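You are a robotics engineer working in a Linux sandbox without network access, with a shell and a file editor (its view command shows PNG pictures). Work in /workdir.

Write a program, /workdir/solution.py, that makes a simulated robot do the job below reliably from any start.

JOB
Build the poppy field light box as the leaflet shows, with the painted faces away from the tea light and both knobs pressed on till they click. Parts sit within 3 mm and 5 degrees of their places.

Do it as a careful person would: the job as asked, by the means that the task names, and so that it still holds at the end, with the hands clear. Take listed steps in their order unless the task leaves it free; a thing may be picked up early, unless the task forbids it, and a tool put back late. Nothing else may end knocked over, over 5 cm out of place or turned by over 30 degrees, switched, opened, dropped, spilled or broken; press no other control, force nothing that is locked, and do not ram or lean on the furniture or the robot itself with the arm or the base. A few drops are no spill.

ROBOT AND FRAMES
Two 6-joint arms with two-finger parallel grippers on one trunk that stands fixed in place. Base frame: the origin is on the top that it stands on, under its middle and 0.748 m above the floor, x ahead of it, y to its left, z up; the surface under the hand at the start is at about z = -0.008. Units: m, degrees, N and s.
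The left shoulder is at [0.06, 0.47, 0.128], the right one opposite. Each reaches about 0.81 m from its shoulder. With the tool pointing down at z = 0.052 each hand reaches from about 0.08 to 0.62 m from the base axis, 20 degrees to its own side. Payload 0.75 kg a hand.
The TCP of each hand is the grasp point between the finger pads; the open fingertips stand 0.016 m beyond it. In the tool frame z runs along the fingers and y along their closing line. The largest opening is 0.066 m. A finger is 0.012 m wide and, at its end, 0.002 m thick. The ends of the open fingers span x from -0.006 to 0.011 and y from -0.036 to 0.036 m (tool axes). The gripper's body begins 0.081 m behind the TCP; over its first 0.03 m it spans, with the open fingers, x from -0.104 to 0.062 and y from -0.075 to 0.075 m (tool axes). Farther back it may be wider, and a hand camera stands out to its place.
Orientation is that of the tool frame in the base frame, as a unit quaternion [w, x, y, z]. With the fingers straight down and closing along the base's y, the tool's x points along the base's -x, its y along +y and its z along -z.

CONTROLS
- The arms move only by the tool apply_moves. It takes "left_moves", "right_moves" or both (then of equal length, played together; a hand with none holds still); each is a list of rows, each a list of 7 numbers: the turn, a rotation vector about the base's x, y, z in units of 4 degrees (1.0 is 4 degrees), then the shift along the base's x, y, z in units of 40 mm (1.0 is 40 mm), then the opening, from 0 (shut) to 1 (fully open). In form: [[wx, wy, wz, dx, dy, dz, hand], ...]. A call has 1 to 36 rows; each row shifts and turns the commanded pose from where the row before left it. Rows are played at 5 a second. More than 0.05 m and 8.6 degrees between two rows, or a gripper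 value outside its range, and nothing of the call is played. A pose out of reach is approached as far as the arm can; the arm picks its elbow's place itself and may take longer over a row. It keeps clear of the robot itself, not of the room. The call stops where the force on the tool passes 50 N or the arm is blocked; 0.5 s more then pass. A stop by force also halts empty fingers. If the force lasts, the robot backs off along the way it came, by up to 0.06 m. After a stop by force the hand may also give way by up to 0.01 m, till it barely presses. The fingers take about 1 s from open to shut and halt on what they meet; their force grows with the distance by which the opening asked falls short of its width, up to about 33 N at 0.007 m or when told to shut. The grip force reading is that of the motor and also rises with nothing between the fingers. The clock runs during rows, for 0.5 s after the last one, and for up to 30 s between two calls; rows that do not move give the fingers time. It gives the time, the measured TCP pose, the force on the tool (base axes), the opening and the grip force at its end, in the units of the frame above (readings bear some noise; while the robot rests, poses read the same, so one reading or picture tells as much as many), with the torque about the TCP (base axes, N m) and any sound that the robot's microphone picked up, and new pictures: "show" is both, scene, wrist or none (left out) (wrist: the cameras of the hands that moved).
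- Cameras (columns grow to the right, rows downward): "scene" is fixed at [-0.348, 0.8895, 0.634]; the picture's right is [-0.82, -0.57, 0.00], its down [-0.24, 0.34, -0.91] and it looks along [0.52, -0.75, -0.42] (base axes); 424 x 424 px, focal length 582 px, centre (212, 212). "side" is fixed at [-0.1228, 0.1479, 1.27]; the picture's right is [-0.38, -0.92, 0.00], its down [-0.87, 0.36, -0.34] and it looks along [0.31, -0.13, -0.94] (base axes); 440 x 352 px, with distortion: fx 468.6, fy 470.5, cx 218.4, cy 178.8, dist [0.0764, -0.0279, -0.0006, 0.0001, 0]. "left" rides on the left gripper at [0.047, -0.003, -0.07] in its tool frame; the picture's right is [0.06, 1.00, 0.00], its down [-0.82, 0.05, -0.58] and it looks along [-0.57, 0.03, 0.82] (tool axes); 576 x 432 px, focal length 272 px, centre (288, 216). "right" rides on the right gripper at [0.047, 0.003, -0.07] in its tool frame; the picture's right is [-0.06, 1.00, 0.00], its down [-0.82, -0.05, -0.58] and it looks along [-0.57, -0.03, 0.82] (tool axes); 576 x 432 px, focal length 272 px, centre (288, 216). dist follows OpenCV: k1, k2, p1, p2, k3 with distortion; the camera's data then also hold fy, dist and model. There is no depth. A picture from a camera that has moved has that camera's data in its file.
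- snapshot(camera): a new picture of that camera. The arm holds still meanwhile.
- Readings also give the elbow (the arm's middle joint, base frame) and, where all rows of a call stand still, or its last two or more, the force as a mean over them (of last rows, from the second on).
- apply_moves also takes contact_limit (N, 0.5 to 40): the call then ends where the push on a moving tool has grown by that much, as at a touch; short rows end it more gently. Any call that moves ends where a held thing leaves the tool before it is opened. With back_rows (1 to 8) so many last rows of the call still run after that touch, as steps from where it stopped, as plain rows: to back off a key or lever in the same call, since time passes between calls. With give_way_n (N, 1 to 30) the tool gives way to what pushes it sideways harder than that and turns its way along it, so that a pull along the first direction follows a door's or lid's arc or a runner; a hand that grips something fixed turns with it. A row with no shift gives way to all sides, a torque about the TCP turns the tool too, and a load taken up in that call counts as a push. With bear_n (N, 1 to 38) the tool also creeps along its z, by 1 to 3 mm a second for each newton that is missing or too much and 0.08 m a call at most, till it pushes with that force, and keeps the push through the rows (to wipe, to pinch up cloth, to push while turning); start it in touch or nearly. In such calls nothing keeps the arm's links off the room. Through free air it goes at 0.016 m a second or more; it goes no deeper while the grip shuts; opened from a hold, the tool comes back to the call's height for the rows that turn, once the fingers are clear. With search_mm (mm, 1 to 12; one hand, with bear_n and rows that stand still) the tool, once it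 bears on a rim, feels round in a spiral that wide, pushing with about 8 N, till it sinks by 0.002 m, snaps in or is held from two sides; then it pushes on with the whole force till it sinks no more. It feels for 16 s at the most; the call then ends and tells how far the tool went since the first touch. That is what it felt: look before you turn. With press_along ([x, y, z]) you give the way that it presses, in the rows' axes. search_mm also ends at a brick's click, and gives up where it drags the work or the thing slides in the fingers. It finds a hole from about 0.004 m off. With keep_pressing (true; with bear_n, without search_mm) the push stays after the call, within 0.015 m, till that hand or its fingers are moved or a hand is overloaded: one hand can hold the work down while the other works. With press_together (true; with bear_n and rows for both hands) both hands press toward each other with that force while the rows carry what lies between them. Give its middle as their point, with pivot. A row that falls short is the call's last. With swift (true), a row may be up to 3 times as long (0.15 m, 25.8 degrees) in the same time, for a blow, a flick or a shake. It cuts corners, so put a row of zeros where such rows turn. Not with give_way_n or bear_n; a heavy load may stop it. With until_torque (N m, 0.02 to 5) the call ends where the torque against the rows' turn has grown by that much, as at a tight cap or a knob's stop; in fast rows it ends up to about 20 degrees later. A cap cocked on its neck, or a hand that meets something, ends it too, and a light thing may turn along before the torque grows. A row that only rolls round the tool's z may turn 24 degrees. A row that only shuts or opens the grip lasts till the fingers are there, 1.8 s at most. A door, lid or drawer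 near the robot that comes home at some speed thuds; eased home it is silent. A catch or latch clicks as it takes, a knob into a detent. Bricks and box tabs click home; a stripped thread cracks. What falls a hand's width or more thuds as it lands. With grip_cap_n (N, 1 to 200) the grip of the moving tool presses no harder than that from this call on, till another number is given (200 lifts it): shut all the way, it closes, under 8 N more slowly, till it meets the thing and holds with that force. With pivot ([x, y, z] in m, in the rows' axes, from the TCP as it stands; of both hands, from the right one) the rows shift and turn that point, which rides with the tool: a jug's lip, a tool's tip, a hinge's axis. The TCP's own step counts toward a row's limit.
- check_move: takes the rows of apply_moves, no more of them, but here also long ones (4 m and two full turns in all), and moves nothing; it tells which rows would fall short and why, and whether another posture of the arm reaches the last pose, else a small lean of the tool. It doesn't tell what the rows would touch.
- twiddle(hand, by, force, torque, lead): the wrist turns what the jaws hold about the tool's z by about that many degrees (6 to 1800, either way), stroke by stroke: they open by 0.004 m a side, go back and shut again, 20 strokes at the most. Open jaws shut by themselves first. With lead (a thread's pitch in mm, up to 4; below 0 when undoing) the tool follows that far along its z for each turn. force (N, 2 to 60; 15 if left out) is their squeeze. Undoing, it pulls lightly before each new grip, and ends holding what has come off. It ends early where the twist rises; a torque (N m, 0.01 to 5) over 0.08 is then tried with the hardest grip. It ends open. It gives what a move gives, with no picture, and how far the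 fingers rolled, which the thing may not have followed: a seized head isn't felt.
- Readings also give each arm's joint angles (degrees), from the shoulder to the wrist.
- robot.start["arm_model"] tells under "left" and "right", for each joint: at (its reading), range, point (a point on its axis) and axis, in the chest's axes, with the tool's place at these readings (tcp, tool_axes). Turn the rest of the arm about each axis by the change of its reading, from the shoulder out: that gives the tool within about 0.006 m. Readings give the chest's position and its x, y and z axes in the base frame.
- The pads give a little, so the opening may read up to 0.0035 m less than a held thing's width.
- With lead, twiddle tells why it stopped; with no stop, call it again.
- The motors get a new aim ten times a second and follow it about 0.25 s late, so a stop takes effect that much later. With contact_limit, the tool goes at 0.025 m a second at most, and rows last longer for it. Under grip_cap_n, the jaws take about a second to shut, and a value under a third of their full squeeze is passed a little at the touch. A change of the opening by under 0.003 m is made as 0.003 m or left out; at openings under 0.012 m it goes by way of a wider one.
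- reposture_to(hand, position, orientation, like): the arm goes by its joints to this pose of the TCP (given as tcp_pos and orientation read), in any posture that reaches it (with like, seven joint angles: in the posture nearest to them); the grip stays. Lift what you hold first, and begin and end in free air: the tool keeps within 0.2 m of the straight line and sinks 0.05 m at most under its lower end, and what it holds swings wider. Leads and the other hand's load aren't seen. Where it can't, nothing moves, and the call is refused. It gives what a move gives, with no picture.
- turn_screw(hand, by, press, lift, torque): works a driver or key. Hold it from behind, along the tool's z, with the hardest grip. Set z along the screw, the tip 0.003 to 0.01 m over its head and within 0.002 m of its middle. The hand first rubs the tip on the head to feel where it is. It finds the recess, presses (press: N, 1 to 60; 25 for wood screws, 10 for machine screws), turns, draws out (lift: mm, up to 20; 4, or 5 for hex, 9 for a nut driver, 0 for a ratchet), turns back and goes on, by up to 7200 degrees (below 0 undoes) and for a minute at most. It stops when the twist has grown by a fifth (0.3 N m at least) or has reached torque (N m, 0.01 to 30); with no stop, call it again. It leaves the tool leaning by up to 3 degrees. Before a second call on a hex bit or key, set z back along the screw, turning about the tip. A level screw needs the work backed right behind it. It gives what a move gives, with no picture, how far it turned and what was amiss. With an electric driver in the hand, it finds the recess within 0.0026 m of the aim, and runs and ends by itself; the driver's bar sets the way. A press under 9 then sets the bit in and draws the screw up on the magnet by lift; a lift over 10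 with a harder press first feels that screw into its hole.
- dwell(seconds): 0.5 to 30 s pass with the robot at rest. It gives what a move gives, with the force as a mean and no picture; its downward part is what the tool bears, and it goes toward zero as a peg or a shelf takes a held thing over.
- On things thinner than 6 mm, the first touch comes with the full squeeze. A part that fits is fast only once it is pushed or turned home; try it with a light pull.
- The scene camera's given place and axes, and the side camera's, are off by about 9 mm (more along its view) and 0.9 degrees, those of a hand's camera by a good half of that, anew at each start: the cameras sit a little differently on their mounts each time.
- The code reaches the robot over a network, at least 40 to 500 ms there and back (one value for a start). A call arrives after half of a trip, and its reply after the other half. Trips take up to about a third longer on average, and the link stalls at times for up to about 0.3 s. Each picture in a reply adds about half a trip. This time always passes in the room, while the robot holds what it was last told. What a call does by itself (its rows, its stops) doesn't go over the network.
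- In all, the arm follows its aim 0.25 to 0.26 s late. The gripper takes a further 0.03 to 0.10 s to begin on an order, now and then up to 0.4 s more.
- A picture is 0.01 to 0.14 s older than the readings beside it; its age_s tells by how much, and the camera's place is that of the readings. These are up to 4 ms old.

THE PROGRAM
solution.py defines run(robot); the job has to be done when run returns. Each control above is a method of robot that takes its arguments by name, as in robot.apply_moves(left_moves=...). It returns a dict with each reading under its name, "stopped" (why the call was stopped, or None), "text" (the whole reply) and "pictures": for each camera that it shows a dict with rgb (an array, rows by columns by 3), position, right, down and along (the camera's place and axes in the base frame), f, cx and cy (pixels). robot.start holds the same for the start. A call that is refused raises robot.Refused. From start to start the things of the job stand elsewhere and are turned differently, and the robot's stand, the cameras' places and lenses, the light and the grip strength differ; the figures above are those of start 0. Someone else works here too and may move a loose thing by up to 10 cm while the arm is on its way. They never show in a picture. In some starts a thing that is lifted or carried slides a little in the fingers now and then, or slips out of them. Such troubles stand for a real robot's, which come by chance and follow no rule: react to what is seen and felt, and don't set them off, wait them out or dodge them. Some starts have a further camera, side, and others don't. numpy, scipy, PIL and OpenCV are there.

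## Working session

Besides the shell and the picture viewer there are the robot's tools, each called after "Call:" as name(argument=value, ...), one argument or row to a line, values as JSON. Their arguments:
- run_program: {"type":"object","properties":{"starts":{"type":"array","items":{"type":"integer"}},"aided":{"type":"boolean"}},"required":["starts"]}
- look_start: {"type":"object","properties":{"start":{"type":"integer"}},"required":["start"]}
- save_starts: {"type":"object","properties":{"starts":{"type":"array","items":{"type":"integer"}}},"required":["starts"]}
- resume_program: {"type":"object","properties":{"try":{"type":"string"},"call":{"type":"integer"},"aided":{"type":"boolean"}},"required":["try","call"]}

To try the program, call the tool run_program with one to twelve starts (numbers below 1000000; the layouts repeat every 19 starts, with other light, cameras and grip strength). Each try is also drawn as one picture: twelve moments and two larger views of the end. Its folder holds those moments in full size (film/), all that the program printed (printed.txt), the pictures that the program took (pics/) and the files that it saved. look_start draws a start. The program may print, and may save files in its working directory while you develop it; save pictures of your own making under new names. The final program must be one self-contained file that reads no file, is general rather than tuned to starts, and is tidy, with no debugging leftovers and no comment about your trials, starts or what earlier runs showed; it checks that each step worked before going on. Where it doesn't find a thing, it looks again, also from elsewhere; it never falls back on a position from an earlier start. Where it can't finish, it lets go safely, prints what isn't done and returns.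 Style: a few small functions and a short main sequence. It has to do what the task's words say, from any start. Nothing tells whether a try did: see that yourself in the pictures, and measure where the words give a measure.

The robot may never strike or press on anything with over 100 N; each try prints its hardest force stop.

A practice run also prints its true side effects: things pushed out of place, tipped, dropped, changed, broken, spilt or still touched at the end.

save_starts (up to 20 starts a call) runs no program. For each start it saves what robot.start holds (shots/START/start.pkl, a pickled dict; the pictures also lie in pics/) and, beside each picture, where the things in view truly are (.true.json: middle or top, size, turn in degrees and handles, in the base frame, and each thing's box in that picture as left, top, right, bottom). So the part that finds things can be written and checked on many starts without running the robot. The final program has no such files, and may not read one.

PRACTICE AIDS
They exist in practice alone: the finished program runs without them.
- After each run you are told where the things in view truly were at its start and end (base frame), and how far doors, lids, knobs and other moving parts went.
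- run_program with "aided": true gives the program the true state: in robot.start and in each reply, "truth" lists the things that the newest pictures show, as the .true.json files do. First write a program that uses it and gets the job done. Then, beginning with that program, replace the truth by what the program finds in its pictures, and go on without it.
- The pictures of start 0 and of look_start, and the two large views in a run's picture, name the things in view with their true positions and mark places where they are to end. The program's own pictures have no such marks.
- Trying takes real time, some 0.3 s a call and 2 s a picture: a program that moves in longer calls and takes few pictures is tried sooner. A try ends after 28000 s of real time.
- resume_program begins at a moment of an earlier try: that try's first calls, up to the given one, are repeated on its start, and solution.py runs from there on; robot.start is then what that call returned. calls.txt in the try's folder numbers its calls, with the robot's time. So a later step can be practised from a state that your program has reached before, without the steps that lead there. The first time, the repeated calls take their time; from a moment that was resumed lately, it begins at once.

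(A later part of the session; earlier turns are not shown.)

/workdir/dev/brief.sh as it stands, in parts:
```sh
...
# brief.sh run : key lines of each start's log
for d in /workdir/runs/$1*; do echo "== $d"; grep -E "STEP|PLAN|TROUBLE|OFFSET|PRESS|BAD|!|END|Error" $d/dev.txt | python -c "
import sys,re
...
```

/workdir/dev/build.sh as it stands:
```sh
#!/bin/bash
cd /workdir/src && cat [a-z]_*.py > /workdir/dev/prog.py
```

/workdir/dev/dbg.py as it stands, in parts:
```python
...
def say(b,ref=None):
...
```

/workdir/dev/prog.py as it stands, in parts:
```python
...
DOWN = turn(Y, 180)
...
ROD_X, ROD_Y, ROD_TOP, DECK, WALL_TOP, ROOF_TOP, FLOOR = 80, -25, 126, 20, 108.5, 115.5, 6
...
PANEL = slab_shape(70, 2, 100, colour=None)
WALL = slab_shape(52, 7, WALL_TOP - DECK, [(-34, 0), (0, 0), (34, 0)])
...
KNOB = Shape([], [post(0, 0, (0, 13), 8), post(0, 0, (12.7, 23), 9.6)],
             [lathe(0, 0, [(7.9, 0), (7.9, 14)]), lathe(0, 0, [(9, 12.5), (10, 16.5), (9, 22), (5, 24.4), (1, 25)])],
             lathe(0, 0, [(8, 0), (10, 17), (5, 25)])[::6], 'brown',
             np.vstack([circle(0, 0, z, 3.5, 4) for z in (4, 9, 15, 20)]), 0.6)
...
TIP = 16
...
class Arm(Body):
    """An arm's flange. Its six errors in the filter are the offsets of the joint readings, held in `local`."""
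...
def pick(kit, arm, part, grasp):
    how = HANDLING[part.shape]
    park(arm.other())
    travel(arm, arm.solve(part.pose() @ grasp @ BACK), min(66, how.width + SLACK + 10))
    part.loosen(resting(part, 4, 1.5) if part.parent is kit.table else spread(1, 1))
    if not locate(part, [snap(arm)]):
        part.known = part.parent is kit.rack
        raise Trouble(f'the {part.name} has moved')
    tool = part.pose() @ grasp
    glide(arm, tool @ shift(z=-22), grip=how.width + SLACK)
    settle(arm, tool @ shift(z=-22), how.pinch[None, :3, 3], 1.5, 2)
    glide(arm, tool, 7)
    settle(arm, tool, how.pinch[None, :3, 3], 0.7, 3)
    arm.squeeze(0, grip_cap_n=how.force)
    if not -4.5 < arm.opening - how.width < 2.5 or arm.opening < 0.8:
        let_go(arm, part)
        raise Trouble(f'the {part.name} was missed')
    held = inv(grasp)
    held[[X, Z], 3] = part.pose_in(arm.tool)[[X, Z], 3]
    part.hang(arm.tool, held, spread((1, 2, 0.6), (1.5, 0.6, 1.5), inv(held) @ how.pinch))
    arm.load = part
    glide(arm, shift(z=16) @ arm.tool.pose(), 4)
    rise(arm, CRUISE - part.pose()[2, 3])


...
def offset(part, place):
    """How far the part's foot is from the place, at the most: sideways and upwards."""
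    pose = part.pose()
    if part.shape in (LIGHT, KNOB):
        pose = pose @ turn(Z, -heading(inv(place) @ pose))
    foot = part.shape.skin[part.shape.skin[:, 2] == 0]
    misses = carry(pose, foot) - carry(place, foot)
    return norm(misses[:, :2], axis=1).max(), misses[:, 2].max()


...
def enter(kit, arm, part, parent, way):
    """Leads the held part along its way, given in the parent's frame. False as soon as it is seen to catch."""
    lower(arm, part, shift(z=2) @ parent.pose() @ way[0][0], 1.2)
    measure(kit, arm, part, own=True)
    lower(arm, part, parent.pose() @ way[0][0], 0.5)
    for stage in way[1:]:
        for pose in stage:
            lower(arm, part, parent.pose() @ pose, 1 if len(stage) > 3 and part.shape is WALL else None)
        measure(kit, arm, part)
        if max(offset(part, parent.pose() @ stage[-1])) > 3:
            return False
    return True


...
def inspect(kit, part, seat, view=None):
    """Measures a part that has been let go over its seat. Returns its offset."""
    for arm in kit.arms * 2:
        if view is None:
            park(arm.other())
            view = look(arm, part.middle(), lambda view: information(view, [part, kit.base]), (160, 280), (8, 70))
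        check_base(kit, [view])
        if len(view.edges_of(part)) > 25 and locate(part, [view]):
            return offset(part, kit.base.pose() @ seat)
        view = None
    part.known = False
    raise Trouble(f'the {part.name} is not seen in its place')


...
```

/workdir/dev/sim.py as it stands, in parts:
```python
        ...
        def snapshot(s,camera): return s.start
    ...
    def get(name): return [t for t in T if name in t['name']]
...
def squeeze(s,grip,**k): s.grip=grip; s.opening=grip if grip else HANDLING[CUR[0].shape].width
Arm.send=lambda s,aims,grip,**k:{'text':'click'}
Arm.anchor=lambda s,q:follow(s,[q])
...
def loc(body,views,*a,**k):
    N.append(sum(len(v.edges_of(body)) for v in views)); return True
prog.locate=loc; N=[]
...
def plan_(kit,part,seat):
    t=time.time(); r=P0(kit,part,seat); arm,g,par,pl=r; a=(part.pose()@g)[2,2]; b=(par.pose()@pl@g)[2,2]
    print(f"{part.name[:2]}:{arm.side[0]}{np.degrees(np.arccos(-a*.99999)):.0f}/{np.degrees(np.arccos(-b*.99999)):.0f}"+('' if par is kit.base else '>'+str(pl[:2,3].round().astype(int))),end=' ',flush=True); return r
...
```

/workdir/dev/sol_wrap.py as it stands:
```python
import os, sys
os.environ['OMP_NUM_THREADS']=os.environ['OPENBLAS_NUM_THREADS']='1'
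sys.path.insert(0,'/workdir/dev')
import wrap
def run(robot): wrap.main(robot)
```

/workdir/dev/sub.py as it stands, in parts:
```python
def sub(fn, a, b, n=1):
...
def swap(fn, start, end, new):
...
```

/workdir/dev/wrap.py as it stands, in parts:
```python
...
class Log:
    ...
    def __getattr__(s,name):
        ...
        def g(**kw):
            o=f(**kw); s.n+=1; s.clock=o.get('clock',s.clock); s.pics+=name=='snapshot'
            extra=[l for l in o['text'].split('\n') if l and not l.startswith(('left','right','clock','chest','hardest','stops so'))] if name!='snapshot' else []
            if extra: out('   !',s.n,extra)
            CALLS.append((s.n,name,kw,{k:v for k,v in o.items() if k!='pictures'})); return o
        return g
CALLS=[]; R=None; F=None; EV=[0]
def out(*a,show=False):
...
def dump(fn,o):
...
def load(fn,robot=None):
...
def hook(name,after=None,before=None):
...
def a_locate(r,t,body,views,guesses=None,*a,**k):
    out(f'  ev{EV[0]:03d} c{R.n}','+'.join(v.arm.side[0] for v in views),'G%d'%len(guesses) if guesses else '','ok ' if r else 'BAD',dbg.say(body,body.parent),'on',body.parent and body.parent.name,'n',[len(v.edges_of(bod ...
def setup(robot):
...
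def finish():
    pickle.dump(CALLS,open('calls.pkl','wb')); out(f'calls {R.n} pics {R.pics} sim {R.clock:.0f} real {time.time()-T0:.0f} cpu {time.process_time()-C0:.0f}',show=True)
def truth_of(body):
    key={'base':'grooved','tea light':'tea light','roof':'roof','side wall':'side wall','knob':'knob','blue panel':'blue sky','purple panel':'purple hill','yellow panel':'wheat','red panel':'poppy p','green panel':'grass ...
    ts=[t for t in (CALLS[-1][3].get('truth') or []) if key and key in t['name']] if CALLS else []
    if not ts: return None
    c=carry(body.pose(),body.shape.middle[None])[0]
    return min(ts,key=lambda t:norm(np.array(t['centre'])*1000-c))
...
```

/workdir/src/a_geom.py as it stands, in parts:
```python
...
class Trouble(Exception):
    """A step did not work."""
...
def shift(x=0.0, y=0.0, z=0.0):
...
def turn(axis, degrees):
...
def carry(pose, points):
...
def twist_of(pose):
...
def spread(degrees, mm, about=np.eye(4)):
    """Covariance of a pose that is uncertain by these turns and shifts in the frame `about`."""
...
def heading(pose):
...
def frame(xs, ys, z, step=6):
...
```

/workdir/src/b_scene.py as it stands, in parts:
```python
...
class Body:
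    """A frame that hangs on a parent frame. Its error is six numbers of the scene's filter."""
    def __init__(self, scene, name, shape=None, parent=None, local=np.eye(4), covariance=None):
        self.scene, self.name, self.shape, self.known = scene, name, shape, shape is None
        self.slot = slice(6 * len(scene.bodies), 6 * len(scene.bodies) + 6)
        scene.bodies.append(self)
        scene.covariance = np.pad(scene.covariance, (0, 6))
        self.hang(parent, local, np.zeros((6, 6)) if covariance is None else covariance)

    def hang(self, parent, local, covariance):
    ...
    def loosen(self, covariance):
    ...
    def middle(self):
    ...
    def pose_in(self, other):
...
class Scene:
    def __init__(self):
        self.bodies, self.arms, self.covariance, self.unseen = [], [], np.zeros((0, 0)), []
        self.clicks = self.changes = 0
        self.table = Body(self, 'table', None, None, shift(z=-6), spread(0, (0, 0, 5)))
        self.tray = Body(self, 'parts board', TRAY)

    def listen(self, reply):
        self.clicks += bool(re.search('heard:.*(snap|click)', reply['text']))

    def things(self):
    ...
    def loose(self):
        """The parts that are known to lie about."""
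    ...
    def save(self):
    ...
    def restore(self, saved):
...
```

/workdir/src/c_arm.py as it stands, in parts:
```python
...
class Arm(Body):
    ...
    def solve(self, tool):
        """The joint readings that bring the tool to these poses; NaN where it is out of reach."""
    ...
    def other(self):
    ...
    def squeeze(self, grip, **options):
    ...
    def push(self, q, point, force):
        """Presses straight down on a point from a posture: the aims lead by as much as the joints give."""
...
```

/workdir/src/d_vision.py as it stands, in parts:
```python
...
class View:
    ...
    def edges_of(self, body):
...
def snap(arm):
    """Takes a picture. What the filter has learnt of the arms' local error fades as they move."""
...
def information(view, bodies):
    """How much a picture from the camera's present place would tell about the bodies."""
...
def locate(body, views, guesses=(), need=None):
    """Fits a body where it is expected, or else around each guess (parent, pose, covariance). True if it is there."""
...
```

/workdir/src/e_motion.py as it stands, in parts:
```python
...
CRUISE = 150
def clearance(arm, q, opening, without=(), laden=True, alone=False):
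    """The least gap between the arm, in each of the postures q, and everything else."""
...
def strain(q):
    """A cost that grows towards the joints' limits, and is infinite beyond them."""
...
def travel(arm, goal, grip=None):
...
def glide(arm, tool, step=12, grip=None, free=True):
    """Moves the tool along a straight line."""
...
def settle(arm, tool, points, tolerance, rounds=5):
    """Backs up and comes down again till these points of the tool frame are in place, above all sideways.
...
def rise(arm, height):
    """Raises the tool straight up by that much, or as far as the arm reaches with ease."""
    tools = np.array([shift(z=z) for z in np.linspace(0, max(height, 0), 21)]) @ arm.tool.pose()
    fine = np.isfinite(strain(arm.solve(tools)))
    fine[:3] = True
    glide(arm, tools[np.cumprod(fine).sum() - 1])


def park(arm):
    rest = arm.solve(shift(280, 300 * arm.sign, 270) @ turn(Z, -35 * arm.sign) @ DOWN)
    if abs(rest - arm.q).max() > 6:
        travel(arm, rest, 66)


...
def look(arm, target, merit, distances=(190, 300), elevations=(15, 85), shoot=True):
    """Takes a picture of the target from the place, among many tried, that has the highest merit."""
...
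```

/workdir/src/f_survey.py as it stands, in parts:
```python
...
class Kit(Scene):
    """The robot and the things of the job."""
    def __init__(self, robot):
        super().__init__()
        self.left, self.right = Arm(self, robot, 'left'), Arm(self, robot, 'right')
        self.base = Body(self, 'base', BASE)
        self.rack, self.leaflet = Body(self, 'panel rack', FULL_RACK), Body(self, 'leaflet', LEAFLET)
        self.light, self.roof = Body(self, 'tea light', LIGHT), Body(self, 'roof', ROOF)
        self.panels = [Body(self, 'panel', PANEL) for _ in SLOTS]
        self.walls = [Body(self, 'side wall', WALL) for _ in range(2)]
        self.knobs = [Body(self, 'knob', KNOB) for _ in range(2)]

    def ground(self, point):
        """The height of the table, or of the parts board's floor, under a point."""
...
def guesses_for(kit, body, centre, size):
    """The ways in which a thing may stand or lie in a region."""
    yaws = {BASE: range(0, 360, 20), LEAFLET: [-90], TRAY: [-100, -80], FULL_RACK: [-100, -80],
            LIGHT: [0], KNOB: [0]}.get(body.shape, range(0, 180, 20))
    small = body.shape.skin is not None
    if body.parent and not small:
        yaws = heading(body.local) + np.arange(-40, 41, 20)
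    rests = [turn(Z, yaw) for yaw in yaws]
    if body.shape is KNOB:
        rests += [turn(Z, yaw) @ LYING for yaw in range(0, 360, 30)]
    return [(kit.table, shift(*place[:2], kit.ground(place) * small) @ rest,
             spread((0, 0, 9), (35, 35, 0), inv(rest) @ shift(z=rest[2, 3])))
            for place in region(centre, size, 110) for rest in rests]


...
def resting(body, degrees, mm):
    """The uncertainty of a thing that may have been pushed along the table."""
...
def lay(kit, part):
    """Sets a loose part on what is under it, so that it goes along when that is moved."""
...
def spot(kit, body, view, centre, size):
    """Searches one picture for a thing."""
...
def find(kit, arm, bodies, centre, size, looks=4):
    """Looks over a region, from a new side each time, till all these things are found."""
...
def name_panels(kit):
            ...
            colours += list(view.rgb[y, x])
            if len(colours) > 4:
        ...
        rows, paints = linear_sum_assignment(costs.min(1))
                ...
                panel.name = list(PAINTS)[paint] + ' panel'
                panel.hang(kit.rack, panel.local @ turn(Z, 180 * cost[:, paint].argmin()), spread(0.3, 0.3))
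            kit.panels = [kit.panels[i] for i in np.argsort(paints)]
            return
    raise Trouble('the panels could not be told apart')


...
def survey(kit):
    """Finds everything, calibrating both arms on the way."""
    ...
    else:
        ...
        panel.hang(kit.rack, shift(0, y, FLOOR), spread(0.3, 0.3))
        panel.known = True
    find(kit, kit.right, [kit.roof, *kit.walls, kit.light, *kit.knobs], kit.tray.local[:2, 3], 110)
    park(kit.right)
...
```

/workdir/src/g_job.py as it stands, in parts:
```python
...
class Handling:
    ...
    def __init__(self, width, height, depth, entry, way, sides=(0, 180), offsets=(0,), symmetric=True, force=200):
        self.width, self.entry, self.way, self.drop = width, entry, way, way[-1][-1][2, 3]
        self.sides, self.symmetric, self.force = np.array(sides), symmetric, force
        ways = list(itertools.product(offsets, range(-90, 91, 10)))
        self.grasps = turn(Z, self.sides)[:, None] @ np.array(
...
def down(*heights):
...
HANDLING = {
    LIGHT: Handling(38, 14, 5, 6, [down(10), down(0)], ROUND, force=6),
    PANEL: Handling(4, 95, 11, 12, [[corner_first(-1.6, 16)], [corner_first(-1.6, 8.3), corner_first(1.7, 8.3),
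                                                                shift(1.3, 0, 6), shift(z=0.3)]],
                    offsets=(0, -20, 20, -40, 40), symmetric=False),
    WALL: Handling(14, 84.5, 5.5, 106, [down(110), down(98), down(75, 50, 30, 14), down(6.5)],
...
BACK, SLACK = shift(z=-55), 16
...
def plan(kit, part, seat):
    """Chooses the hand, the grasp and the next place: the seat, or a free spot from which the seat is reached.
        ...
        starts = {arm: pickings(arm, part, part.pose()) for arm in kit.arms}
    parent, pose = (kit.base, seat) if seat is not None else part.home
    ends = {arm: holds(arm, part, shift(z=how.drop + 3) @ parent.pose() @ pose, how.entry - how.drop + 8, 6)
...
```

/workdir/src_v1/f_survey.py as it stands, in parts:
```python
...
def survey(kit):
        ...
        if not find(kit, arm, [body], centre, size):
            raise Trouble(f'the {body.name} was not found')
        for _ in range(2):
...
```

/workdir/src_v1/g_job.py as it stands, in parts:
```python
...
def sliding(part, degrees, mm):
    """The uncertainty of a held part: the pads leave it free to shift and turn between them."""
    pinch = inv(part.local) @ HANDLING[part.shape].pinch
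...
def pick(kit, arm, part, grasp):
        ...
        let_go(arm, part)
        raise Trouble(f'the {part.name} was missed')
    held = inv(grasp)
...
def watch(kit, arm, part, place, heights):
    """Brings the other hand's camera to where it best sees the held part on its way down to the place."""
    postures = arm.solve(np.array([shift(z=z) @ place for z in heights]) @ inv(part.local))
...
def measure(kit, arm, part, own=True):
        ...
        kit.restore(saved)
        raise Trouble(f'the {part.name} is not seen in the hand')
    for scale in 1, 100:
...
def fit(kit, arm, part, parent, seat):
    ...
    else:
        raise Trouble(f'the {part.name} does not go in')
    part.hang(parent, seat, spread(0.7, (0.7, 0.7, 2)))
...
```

```bash
cd /workdir && cat > src/h_handle.py <<'EOF'


# ---------------------------------------------------------------- handling

def search(kit, body):
    """Finds a thing that is not where it was last seen: near that place, or else anywhere on the table."""
    last = (body if body.parent else kit.tray).middle()[:2]
    for centre, size in (last, 110), (last, 220), ((280, -220), 220), ((260, 0), 220), ((280, 220), 220):
        arm = kit.left if centre[1] > 60 else kit.right
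        arm = arm.other() if arm.load else arm
        park(arm.other())
        if find(kit, arm, [body], centre, size, 3):
            return
    raise Trouble(f'the {body.name} was not found')


def check(kit, body, views):
    """Updates the pose of the base or of a board. If it has been moved, the step is given up."""
    for degrees, mm in (0.25, 0.4), (2.5, 4):
        body.loosen(resting(body, degrees, mm))
        if sum(len(view.edges_of(body)) for view in views) < 40 or locate(body, views):
            return
    body.known = False
    spot(kit, body, views[0], body.middle()[:2], 110)
    raise Trouble(f'the {body.name} has moved')


def pick(kit, arm, part):
    """Takes a close look at the part, grips it and lifts it."""
    how = HANDLING[part.shape]
    park(arm.other())
    travel(arm, arm.solve(part.pose() @ kit.grasp @ BACK), min(66, how.width + SLACK + 10))
    view = snap(arm)
    if part.parent.shape:
        check(kit, part.parent, [view])
    part.loosen(resting(part, 4, 1.5) if part in kit.loose() else spread(1, 1))
    if not locate(part, [view]):
        part.known = False
        spot(kit, part, view, part.middle()[:2], 0)
        raise Trouble(f'the {part.name} has moved')
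    tool = part.pose() @ kit.grasp
    glide(arm, tool @ shift(z=-22), grip=how.width + SLACK)
    settle(arm, tool @ shift(z=-22), how.pinch[None, :3, 3], 1.8, 2)
    glide(arm, tool, 7)
    settle(arm, tool, how.pinch[None, :3, 3], 1.2, 3)
    arm.squeeze(0, grip_cap_n=how.force)
    if not max(0.8, how.width - 4.5) < arm.opening < how.width + 2.5:
        let_go(arm, part)
        raise Trouble(f'the {part.name} was missed')
    held = inv(kit.grasp)
    held[[X, Z], 3] = part.pose_in(arm.tool)[[X, Z], 3]
    part.places[part.parent is kit.base] = part.parent, part.local
    part.hang(arm.tool, held, spread((1, 2, 0.6), (1.5, 0.6, 1.5), inv(held) @ how.pinch))
    arm.load = part
    glide(arm, shift(z=16) @ arm.tool.pose(), 4, free=False)
    rise(arm, CRUISE - part.pose()[2, 3])


def let_go(arm, part):
    arm.load = None
    arm.squeeze(min(66, max(HANDLING[part.shape].width, arm.opening) + 7))
    glide(arm, arm.tool.pose() @ shift(z=-25), 6)
    glide(arm, arm.tool.pose() @ shift(z=-30))


def sliding(part, degrees, mm):
    """The uncertainty of a held part: the pads leave it free to shift and turn between them."""
    pinch = inv(part.local) @ HANDLING[part.shape].pinch
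    return spread((0.1 + degrees / 20, degrees, 0.08), (mm, 0.05, mm), pinch)


def watch(kit, arm, part, place, heights):
    """Brings the other hand's camera to where it best sees the held part on its way down to the place."""
    postures = arm.solve(np.array(down(*heights)) @ place @ inv(part.local))
    here, saved = arm.q, kit.save()
    part.loosen(sliding(part, 3, 3))
    kit.base.loosen(resting(kit.base, 1, 2))

    def merit(view):
        total = 0
        for arm.q in postures[[0, -1]]:
            total += information(view, [part, kit.base]) / 2
        arm.q = here
        return total

    arm.claims = list(postures)
    try:
        look(arm.other(), place[:3, 3] + (0, 0, heights[-1] / 2 + 15), merit, (170, 300), (8, 50), shoot=False)
    finally:
        arm.claims = []
        kit.restore(saved)


def measure(kit, arm, part, own=False):
    """Updates the poses of the base and of the held part, which is taken to have slid only if that fits better."""
    views = [snap(each) for each in (arm.other(), arm)[:1 + own]]
    check(kit, kit.base, views)
    saved, fits = kit.save(), {}
    for degrees, mm, doubt in (0.7, 0.4, 0), (2.5, 2, 0.05), (10, 6, 0.1):
        if max(fits, default=0) + doubt < 0.95:
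            part.loosen(sliding(part, degrees, mm))
            if locate(part, views):
                fits[part.match - doubt] = kit.save()
            kit.restore(saved)
    if not fits:
        raise Trouble(f'the {part.name} is not seen in the hand')
    kit.restore(fits[max(fits)])


def offset(part, place):
    """How far the part's foot is from the place, at the most: sideways and upwards."""
    how, pose = HANDLING[part.shape], part.pose()
    spin = heading(inv(place) @ pose)
    pose = pose @ turn(Z, -spin if how.round else -180 * round(spin / 180) * how.symmetric)
    foot = part.shape.skin[part.shape.skin[:, 2] == 0]
    misses = carry(pose, foot) - carry(place, foot)
    return norm(misses[:, :2], axis=1).max(), misses[:, 2].max()


def lower(arm, part, place, tolerance=None):
    """Brings the held part to the place: slowly where it may touch, else to the tolerance. Returns the miss."""
    tool = place @ inv(part.local)
    if not tolerance or norm((tool - arm.tool.pose())[:3, 3]) > 8:
        glide(arm, tool, 8 if tolerance else 3.5, free=bool(tolerance))
    if tolerance:
        reach = part.shape.skin[:, 0].max() * (not HANDLING[part.shape].round)
        return settle(arm, tool, carry(part.local, np.array([(-reach, 0, 0), (reach, 0, 0)])), tolerance)
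    return None


def enter(kit, arm, part, parent, way):
    """Leads the held part along its way, given in the parent's frame. False as soon as it is seen to catch."""
    lower(arm, part, shift(z=2) @ parent.pose() @ way[0][0], 3)
    measure(kit, arm, part, own=True)
    if lower(arm, part, parent.pose() @ way[0][0], 0.6 if parent.shape else 2) > (1.1 if parent.shape else 4):
        return False
    for stage in way[1:]:
        for pose in stage:
            lower(arm, part, parent.pose() @ pose, 1.2 if len(stage) > 3 and part.shape is WALL else None)
        if part in kit.clicked:
            break
        measure(kit, arm, part)
        aside, above = offset(part, parent.pose() @ stage[-1])
        if aside > 2.5 or above > 4.5:
            return part in kit.clicked
    return True


def fit(kit, arm, part, parent, seat):
    """Lowers the held part into its seat, or onto a free spot, and lets go. A knob is pressed on first."""
    if parent in (kit.base, kit.rack):
        way = [[seat @ pose for pose in stage] for stage in HANDLING[part.shape].way]
    else:
        way = [[shift(z=z) @ seat] for z in (14, 0.3)]
    place, hover, drop = parent.pose() @ seat, way[0][0][2, 3] - seat[2, 3], way[-1][-1][2, 3] - seat[2, 3]
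    heights = np.linspace(hover + 4, max(hover + 16, CRUISE - place[2, 3]), 12)
    postures = arm.solve(np.array(down(*heights)) @ place @ inv(part.local))
    top = np.isfinite(strain(postures)).cumsum().argmax()
    travel(arm, postures[top])
    watch(kit, arm, part, place, np.linspace(drop, heights[top], 6))
    measure(kit, arm, part)
    part.places[parent is kit.base] = parent, seat
    for _ in range(5):
        if enter(kit, arm, part, parent, way):
            break
        glide(arm, shift(z=hover + 3 - (part.pose()[2, 3] - place[2, 3])) @ arm.tool.pose(), 6, free=False)
    else:
        raise Trouble(f'the {part.name} does not go in')
    if part.shape is KNOB and parent is kit.base:
        press(kit, arm, part)
    part.hang(parent, seat, spread((2, 1, 1), (0.7, 0.7, 3)))
    if part in kit.loose():
        lay(kit, part)
    let_go(arm, part)


def press(kit, arm, knob):
    """Pushes down on the knob, harder and harder till it clicks, and eases off."""
    start = arm.q
    for force in 12, 20, 28, 35, 42:
        if knob not in kit.clicked:
            arm.push(start, knob.middle(), force)
    arm.push(arm.q, knob.middle(), 0)


def press_with_tips(kit, knob):
    """Presses on a knob's top with the shut fingers."""
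    top = knob.pose() @ (0, 0, 25, 1)
    tools = np.array([shift(*top[:3]) @ turn(Z, bearing) @ turn(Y, tilt) @ turn(Z, roll) @ DOWN @ shift(z=-TIP)
                      for tilt in (0, 8, 16, 24, 32) for bearing in ROUND for roll in range(0, 360, 45)])
    options = []
    for arm in kit.arms:
        postures = arm.solve(np.array(down(0, 35))[:, None] @ tools)
        costs = strain(postures).sum(0) + 12 * (1 + tools[:, 2, 2])
        able = np.isfinite(costs)
        if able.any():
            gaps = clearance(arm, postures[:, able], 0, [knob], alone=True).min(0)
            options += zip(costs[able] + np.exp(1 - gaps / 3), itertools.repeat(arm), tools[able])
    cost, arm, tool = min(options, key=lambda option: option[0], default=(np.inf, None, None))
    if cost > 9:
        raise Trouble('no way to press the knob')
    park(arm.other())
    travel(arm, arm.solve(shift(z=35) @ tool), 66)
    check(kit, kit.base, [snap(arm)])
    tool = shift(*(knob.pose() @ (0, 0, 25, 1) - top)[:3]) @ tool
    arm.squeeze(0)
    glide(arm, shift(z=4) @ tool, 6)
    settle(arm, shift(z=4) @ tool, np.array([(0, 0, TIP)]), 0.7)
    glide(arm, tool, 3, free=False)
    press(kit, arm, knob)
    rise(arm, 40)
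    arm.squeeze(66)


def seated(kit, part, seat):
    """Whether a part that has been let go is in its seat. In doubt, it is viewed from other sides."""
    views, seen = [snap(arm) for arm in kit.arms], 0
    for arm in kit.arms * 2:
        check(kit, kit.base, views)
        part.loosen(spread(1, 0.7))
        if sum(len(view.edges_of(part)) for view in views) > 25 and locate(part, views):
            seen += 1
            if max(offset(part, kit.base.pose() @ seat)) < (4 if part.shape is KNOB else 2.3):
                return True
            if seen > 1:
                return False
        park(arm.other())
        views = [look(arm, part.middle(), lambda view: information(view, [part, kit.base]), (160, 280), (8, 70))]
    part.known = False
    raise Trouble(f'the {part.name} is not seen in its place')


def recover(kit):
    """After a step has failed: notices a part that has slipped out, and raises both hands."""
    for arm in sorted(kit.arms, key=lambda arm: -arm.tool.pose()[2, 3]):
        part = arm.load
        if part:
            arm.squeeze(0)
            if arm.opening < HANDLING[part.shape].width * 0.3:
                part.hang(kit.table, part.pose_in(kit.table), spread(1, 1))
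                arm.load, part.known = None, False
        rise(arm, CRUISE - (arm.load or arm.tool).pose()[2, 3])


def move(kit, part, seat):
    """Takes the part to its seat, or to a free spot."""
    arm, parent, place = plan(kit, part, seat)
    if not arm.load:
        pick(kit, arm, part)
    fit(kit, arm, part, parent, place)


def install(kit, part, seat):
    """Works on a part till it is seen in its seat and, if it is a knob, has clicked."""
    kit.part, why = part, 'it does not sit right'
    for _ in range(12):
        try:
            for body in kit.base, kit.tray, kit.rack, part:
                if not body.known:
                    search(kit, body)
            if part.parent is not kit.base or not (seated(kit, part, seat) or part in kit.clicked):
                move(kit, part, seat)
            elif part.shape is KNOB and part not in kit.clicked:
                press_with_tips(kit, part)
            else:
                return
        except Trouble as trouble:
            why = trouble
            recover(kit)
    raise Trouble(f'the {part.name} is not fitted ({why}), nor are the parts after it')
EOF
cat > src/z_main.py <<'EOF'


def steps(kit):
    """The parts and their seats on the base, in the leaflet's order."""
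    yield kit.light, shift(0, 54, 9)
    for k, panel in enumerate(kit.panels):
        yield panel, shift(0, ROD_Y + 40 - 20 * k, DECK - 12)
    sides = sorted((-ROD_X, ROD_X), key=lambda x: -(kit.base.pose() @ (x, ROD_Y, 0, 1))[1])
    for wall, x in zip(sorted(kit.walls, key=lambda wall: -wall.pose()[1, 3]), sides):
        yield wall, shift(x, ROD_Y, DECK) @ turn(Z, 90)
    yield kit.roof, shift(0, ROD_Y, WALL_TOP)
    for knob, x in zip(kit.knobs, sides):
        yield knob, shift(x, ROD_Y, ROOF_TOP)


def withdraw(kit):
    """Puts down what is still held and takes both hands clear."""
    for _ in range(4):
        try:
            for arm in kit.arms:
                if arm.load:
                    move(kit, arm.load, None)
            for arm in kit.arms:
                park(arm)
            return
        except Trouble as trouble:
            print('While clearing the hands:', trouble)


def run(robot):
    kit = Kit(robot)
    try:
        survey(kit)
        for part, seat in steps(kit):
            install(kit, part, seat)
        print('The light box is built.')
    except Trouble as trouble:
        print('Not done:', trouble)
    withdraw(kit)
EOF
cd dev && python - <<'EOF'
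from sub import *
sub('src/b_scene.py',"        self.clicks = self.changes = 0\n","        self.part, self.clicked, self.changes = None, set(), 0\n")
sub('src/b_scene.py',"        self.clicks += bool(re.search('heard:.*(snap|click)', reply['text']))\n","        \"\"\"A click is put down to the part that is being worked on.\"\"\"\n        if re.search('heard:.*(snap|click)', reply['text']) and self.part and self.part.shape is KNOB:\n            self.clicked.add(self.part)\n")
sub('src/b_scene.py',"        self.slot = slice(","        self.places = {}\n        self.slot = slice(")
sub('src/g_job.py',"part.home","part.places[False]")
sub('src/g_job.py',"        self.sides, self.symmetric, self.force = np.array(sides), symmetric, force\n","        self.sides, self.symmetric, self.round, self.force = np.array(sides), symmetric, len(sides) > 2, force\n")
sub('src/f_survey.py',"""    return [(kit.table, shift(*place[:2], kit.ground(place) * small) @ rest,
             spread((0, 0, 9), (35, 35, 0), inv(rest) @ shift(z=rest[2, 3])))
            for place in region(centre, size, 110) for rest in rests]
""","""    guesses = [(*place, spread(1.5, 1.5)) for place in body.places.values()]
    return guesses + [(kit.table, shift(*place[:2], kit.ground(place) * small) @ rest,
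                       spread((0, 0, 9), (35, 35, 0), inv(rest) @ shift(z=rest[2, 3])))
                      for place in region(centre, size, 110) for rest in rests if body.shape is not PANEL]
""")
sub('src/f_survey.py',"        panel.known = True\n","        panel.known = True\n")
sub('src/f_survey.py',"cost[:, paint].argmin()), spread(0.3, 0.3))\n","cost[:, paint].argmin()), spread(0.3, 0.3))\n                panel.places[False] = kit.rack, panel.local\n")
sub('src/e_motion.py',"travel(arm, rest, 66)","travel(arm, rest, None if arm.load else 66)")
sub('src/e_motion.py',"""    tools = np.array([shift(z=z) for z in np.linspace(0, max(height, 0), 21)]) @ arm.tool.pose()
    fine = np.isfinite(strain(arm.solve(tools)))
    fine[:3] = True
    glide(arm, tools[np.cumprod(fine).sum() - 1])
""","""    tools = np.array([shift(z=z) for z in np.linspace(0, height, 21)]) @ arm.tool.pose()
    fine = np.isfinite(strain(arm.solve(tools)))
    fine[:3] = True
    if height > 5:
        glide(arm, tools[np.cumprod(fine).sum() - 1])
""")
EOF
cat dbg.py | head -60; cat exp1.py | head -80
```

```text
import numpy as np, cv2, pickle
import prog
from prog import *
np.set_printoptions(linewidth=200,suppress=True,precision=2)
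def overlay(view,bodies=None,sc=2,crop=None,gamma=1):
    sc_=sc; im=(255*(view.rgb/255)**gamma).astype(np.uint8)[:,:,::-1]; im=cv2.resize(im,None,fx=sc,fy=sc,interpolation=cv2.INTER_CUBIC)
    scene=view.arm.scene
    for b in bodies or scene.things():
        rows=view.edges_of(b)
        if not len(rows): continue
        u,n,_=view.slopes(b.pose_in(view.camera),rows); gap,st=view.nearest_edges(u,n,1.5)
        for p,g,s in zip(u,gap,st):
            col=(0,255,0) if s>3 and abs(g)<.8 else (0,0,255) if s>3 else (255,0,255)
            cv2.circle(im,tuple(np.round((p+.5)*sc*16-8).astype(int)),int(11+3*sc),col,-1,cv2.LINE_AA,4)
    if crop is not None:
        c=view.pixels(carry(crop[0].pose_in(view.camera),crop[0].shape.middle[None]))[0].clip(0,view.size); h=int(crop[1]*sc)
        im=np.pad(im,((h,h),(h,h),(0,0))); x,y=(c*sc).astype(int); im=im[y:y+2*h,x:x+2*h]
    return im[::-1,::-1].copy()
def montage(ims,fn='m.png',cols=3,sc=1):
    H=max(i.shape[0] for i in ims); W=max(i.shape[1] for i in ims); ims=[np.pad(i,((0,H-i.shape[0]),(0,W-i.shape[1]),(0,0))) for i in ims]
    while len(ims)%cols: ims.append(ims[0]*0)
    im=np.vstack([np.hstack(ims[i:i+cols]) for i in range(0,len(ims),cols)])
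    cv2.imwrite(fn,im if sc==1 else cv2.resize(im,None,fx=sc,fy=sc,interpolation=cv2.INTER_AREA))
def say(b,ref=None):
    T=b.pose() if ref is None else b.pose_in(ref); return f"{b.name} {T[:3,3].round(1)} yaw {heading(T):.1f} tilt {np.degrees(np.arccos(min(1,T[2,2]))):.1f} match {getattr(b,'match',0):.2f}"
import sys; sys.path.insert(0,'/workdir/dev')
import wrap, pickle, dbg
from prog import *
def run(robot):
    R=wrap.Log(robot); wrap.F=open('dev.txt','w')
    kit=Kit(R); arm=kit.left
    for a in kit.arms: a.anchor(a.solve(shift(280,300*a.sign,270)@turn(Z,-35*a.sign)@DOWN))
    f=Arm.follow
    def fol(s,path,*a,**k):
        d=s.drift; r=f(s,path,*a,**k); wrap.out('err',s.q-path[-1],'aim-q',s.aim-s.q,'drift',d); return r
    Arm.follow=fol
    for q in ([69,17,70,0,71,-1],[71,15,74,-1,71,4],[62,12,75,-4,93,79]):
        tool=arm.links(np.array(q,float))[-1]; pts=np.array([(-52,0,90.),(52,0,90)]); wrap.out(q,tool[:3,3])
        goal=arm.solve(shift(z=45)@tool); arm.follow(arm.q+np.outer(eased(12),goal-arm.q))
        for rep in range(2):
            glide(arm,shift(z=2)@tool,8); wrap.out('settle',settle(arm,tool,pts,.01,4))
            glide(arm,shift(z=-4)@tool,3.5); glide(arm,shift(z=-11)@tool,3.5,free=False); rise(arm,50)
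```

```bash
cd /workdir/dev && python - <<'EOF'
from sub import *
swap('src/h_handle.py','def recover(kit):','def move(','''def get_clear(kit, arm):
    """Notices a part that has slipped out of the hand, and raises the hand."""
    part = arm.load
    if part:
        arm.squeeze(0)
        if arm.opening < HANDLING[part.shape].width * 0.3:
            part.hang(kit.table, part.pose_in(kit.table), spread(1, 1))
            arm.load, part.known = None, False
    rise(arm, CRUISE - (arm.load or arm.tool).pose()[2, 3])


''')
sub('src/h_handle.py',"""        try:
            for body in kit.base, kit.tray, kit.rack, part:""","""        try:
            get_clear(kit, kit.worker)
            for body in kit.base, kit.tray, kit.rack, part:""")
sub('src/h_handle.py',"            why = trouble\n            recover(kit)\n","            why = trouble\n")
sub('src/h_handle.py',"    how = HANDLING[part.shape]\n    park(arm.other())\n","    how, kit.worker = HANDLING[part.shape], arm\n    park(arm.other())\n")
sub('src/h_handle.py',"        raise Trouble('no way to press the knob')\n","        raise Trouble('no way to press the knob')\n    kit.worker = arm\n")
sub('src/f_survey.py',"        self.knobs = [Body(self, 'knob', KNOB) for _ in range(2)]\n","        self.knobs = [Body(self, 'knob', KNOB) for _ in range(2)]\n        self.worker, self.grasp = self.right, None\n")
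sub('src/z_main.py',"""            for arm in kit.arms:
                if arm.load:
                    move(kit, arm.load, None)
""","""            get_clear(kit, kit.worker)
            if kit.worker.load:
                move(kit, kit.worker.load, None)
""")
swap('dev/wrap.py','def truth_of(body):',None,'''SEEN={}
def watch_truth(o):
    ts=o.get('truth') or []
    for t in ts:
        c=np.array(t['centre'])*1000; old=SEEN.setdefault(t['name'],[]); two=any(k in t['name'] for k in('knob','side wall'))
        if any(norm(c-p)<1.6 for p in old): continue
        held=KIT and KIT[0].part and KIT[0].worker.load and KEY.get(KIT[0].part.name,'#') in t['name']
        if held: continue
        if len(old)>two: out(f'  MOVED c{R.n}',t['name'][:14],(c-min(old,key=lambda p:norm(c-p))).round(0),'at',c.round(0),'yaw',t.get('yaw'),'tilt',t.get('tilt'))
        if two: old.append(c)
        else: old[:]=[c]
KIT=[]
KEY={'base':'grooved','tea light':'tea light','roof':'roof','side wall':'side wall','knob':'knob','blue panel':'blue sky','purple panel':'purple hill','yellow panel':'wheat','red panel':'poppy p','green panel':'grass'}
def verdict(kit):
    ts=R.snapshot(camera='scene').get('truth') or []
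    try: ts=ts+(R.snapshot(camera='side').get('truth') or [])
    except Exception: pass
    b=[t for t in ts if 'grooved' in t['name']]
    if not b: return
    B=shift(*np.array(b[0]['centre'])*1000-(0,0,63))@turn(Z,b[0]['yaw']); s=''
    for part,seat in steps(kit):
        want=carry(seat,part.shape.middle[None])[0]
        c=[(carry(inv(B),np.array([t['centre']])*1000)[0]-want,t) for t in ts if KEY.get(part.name,'#') in t['name']]
        if not c: s+=part.name[:2]+'? '; continue
        d,t=min(c,key=lambda c:norm(c[0])); s+=f"{part.name[:2]}{norm(d):.1f}"+(f"/{t['tilt']:.0f}" if t['tilt']>0.9 else '')+' '; out('  VERDICT',part.name,d.round(1),t['yaw']-b[0]['yaw'],t['tilt'])
    out('RESULT',s,'clicks',len(kit.clicked),show=True)
def main(robot):
    import json
    cfg=json.load(open('/workdir/dev/cfg.json'))
    R=setup(robot)
    def lo(r,x,arm,part,place,tol=None):
        d=inv(place)@part.pose(); out(f' lower c{R.n} z{(inv(arm.scene.base.pose())@place)[2,3]:.1f} err',d[:3,3].round(1),np.degrees(twist_of(d)[:3]).round(1))
    hook('lower',lo)
    hook('offset',lambda r,x,part,place: out(f' OFFSET c{R.n} {part.name} aside {r[0]:.1f} above {r[1]:.1f}'))
    hook('press',lambda r,x,kit,arm,part: out(f' PRESS {R.n-x-1} {part in kit.clicked}'),lambda *a:R.n)
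    hook('enter',lambda r,x,*a: r or out(' RETRY'))
    def pl(r,x,kit,part,seat):
        arm,par,p=r; out(f'PLAN c{R.n}',part.name,arm.side,'tilt %.0f/%.0f'%tuple(np.degrees(np.arccos(-.99999*(q@kit.grasp)[2,2])) for q in (part.pose(),par.pose()@p)),par.name,p[:3,3].round())
    hook('plan',pl)
    def me(r,x,kit,arm,part,*a,**k):
        out(f' measure c{R.n} in base',part.pose_in(kit.base)[:3,3].round(1),'in tool',part.local[:3,3].round(1))
    hook('measure',me)
    sq=Arm.squeeze
    def squeeze(s,grip,**k):
        sq(s,grip,**k); out(f' squeeze c{R.n} {grip:.0f} -> {s.opening:.1f} F',CALLS[-1][3][s.side+'_finger_force'])
    Arm.squeeze=squeeze
    kit=None
    try:
        if cfg.get('state'):
            kit,done,start=load(cfg['state'],R); R.start=start; R.n=int(cfg['state'].split('state')[-1][:-4]); KIT.append(kit)
        else:
            kit=Kit(R); done=0; KIT.append(kit)
            prog.survey(kit)
            for b in kit.things(): out(dbg.say(b))
            for a in kit.arms: out(a.local,a.drift)
            kit.todo=list(steps(kit))
        for i in range(done,cfg.get('upto',99)):
            dump(f'state{R.n}.pkl',(kit,i,R.start))
            if i>=len(kit.todo): break
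            out(f'STEP {i} c{R.n}',kit.todo[i][0].name)
            prog.install(kit,*kit.todo[i])
        out('END')
    except Exception: out(traceback.format_exc()); print(traceback.format_exc()[-200:])
    try:
        if 'upto' not in cfg: prog.withdraw(kit)
        verdict(kit)
    except Exception: out(traceback.format_exc()); print(traceback.format_exc()[-200:])
    finish()
''')
sub('dev/wrap.py',"            CALLS.append((s.n","            if name=='snapshot': watch_truth(o)\n            if s.n>1300: raise RuntimeError('too long')\n            CALLS.append((s.n")
sub('dev/wrap.py',"f'{time.process_time()-t:.1f}s')","f'S{getattr(body,\"surprise\",0):.0f} {time.process_time()-t:.1f}s')")
sub('dev/sim.py',"Arm.send=lambda s,aims,grip,**k:{'text':'click'}","Arm.send=lambda s,aims,grip,**k:s.scene.listen({'text':'heard: click'})")
sub('dev/sim.py',"arm,g,par,pl=r;","arm,par,pl=r; g=kit.grasp;")
sub('dev/brief.sh','"STEP|PLAN|','"STEP|MOVED|RETRY|RESULT|PLAN|')
EOF
./build.sh && cp sol_wrap.py ../solution.py && export OMP_NUM_THREADS=1 && (timeout 500 python sim.py 0 2 > o1.txt 2>&1 & timeout 500 python sim.py 5 4 > o2.txt 2>&1; wait; cat o1.txt o2.txt); python -c "
import json;print(json.load(open('/workdir/shots/0/pics/000_scene.true.json'))['things'][:3])"; df -h /workdir | tail -1; du -sh /workdir/runs
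```

```text
0: te:r10/10 Traceback (most recent call last):
  File "/workdir/dev/sim.py", line 45, in <module>
    else: install(kit,part,seat)
          ~~~~~~~^^^^^^^^^^^^^^^
  File "/workdir/dev/prog.py", line 1459, in install
    move(kit, part, seat)
    ~~~~^^^^^^^^^^^^^^^^^
  File "/workdir/dev/prog.py", line 1446, in move
    fit(kit, arm, part, parent, place)
    ~~~^^^^^^^^^^^^^^^^^^^^^^^^^^^^^^^
  File "/workdir/dev/prog.py", line 1357, in fit
    measure(kit, arm, part)
    ~~~~~~~^^^^^^^^^^^^^^^^
  File "/workdir/dev/prog.py", line 1299, in measure
    fits[part.match - doubt] = kit.save()
         ^^^^^^^^^^
AttributeError: 'Body' object has no attribute 'match'
5: te:r0/0 Traceback (most recent call last):
  File "/workdir/dev/sim.py", line 45, in <module>
    else: install(kit,part,seat)
          ~~~~~~~^^^^^^^^^^^^^^^
  File "/workdir/dev/prog.py", line 1459, in install
    move(kit, part, seat)
    ~~~~^^^^^^^^^^^^^^^^^
  File "/workdir/dev/prog.py", line 1446, in move
    fit(kit, arm, part, parent, place)
    ~~~^^^^^^^^^^^^^^^^^^^^^^^^^^^^^^^
  File "/workdir/dev/prog.py", line 1357, in fit
    measure(kit, arm, part)
    ~~~~~~~^^^^^^^^^^^^^^^^
  File "/workdir/dev/prog.py", line 1299, in measure
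    fits[part.match - doubt] = kit.save()
         ^^^^^^^^^^
AttributeError: 'Body' object has no attribute 'match'
[{'name': 'grooved base', 'centre': [0.262, 0.016, 0.055], 'size': [0.184, 0.158, 0.126], 'yaw': -85.0, 'tilt': 0, 'foot_top_z': [-0.008, 0.118], 'box': [147, 215, 255, 311]}, {'name': 'green grass panel', 'centre': [0.294, 0.231, 0.048], 'size': [0.14, 0.004, 0.1], 'yaw': -85.0, 'tilt': 0, 'foot_top_z': [-0.002, 0.098], 'box': [93, 258, 145, 337]}, {'name': 'red poppy panel', 'centre': [0.186, 0.221, 0.048], 'size': [0.14, 0.004, 0.1], 'yaw': -85.0, 'tilt': 0, 'foot_top_z': [-0.002, 0.098], 'box': [146, 273, 193, 350]}]
/dev/vda        252G  2.7G   79G   4% /
1.2G	/workdir/runs
```

```bash
cd /workdir/dev && sed -i 's/    N.append(sum(len(v.edges_of(body)) for v in views)); return True/    N.append(sum(len(v.edges_of(body)) for v in views)); body.match=1; return True/' sim.py && export OMP_NUM_THREADS=1 && (timeout 500 python sim.py 0 2 > o1.txt 2>&1 & timeout 500 python sim.py 5 4 > o2.txt 2>&1; wait; cat o1.txt o2.txt)
```

```text
0: te:r10/10 bl:l0/0 pu:l0/0 ye:l0/0 re:l10/10 gr:l0/0 si:r0/0>[120  30] si:l0/0 si:r0/0 ro:r0/0 kn:r33/50 kn:r0/0 12s
2: te:r0/0 bl:l20/20 pu:l10/10 ye:l20/20 re:l40/40 gr:r40/40 si:r0/0 si:r10/10 ro:r10/10 kn:r3/3>[ 128 -210] kn:r33/50 kn:r10/10 14s
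5: te:r0/0 bl:l10/10 pu:l10/10 ye:l10/10 re:l10/10 gr:l20/20 si:r0/0>[160 -30] si:l0/0 si:r0/0 ro:r10/10 kn:r30/30 kn:r0/0 11s
4: te:r0/0 bl:l0/0 pu:l0/0 ye:l0/0 re:l10/10 gr:l0/0 si:r20/20 si:r30/30 ro:r10/10 kn:r7/7>[ 188 -170] kn:r43/40 kn:r43/40 12s
```

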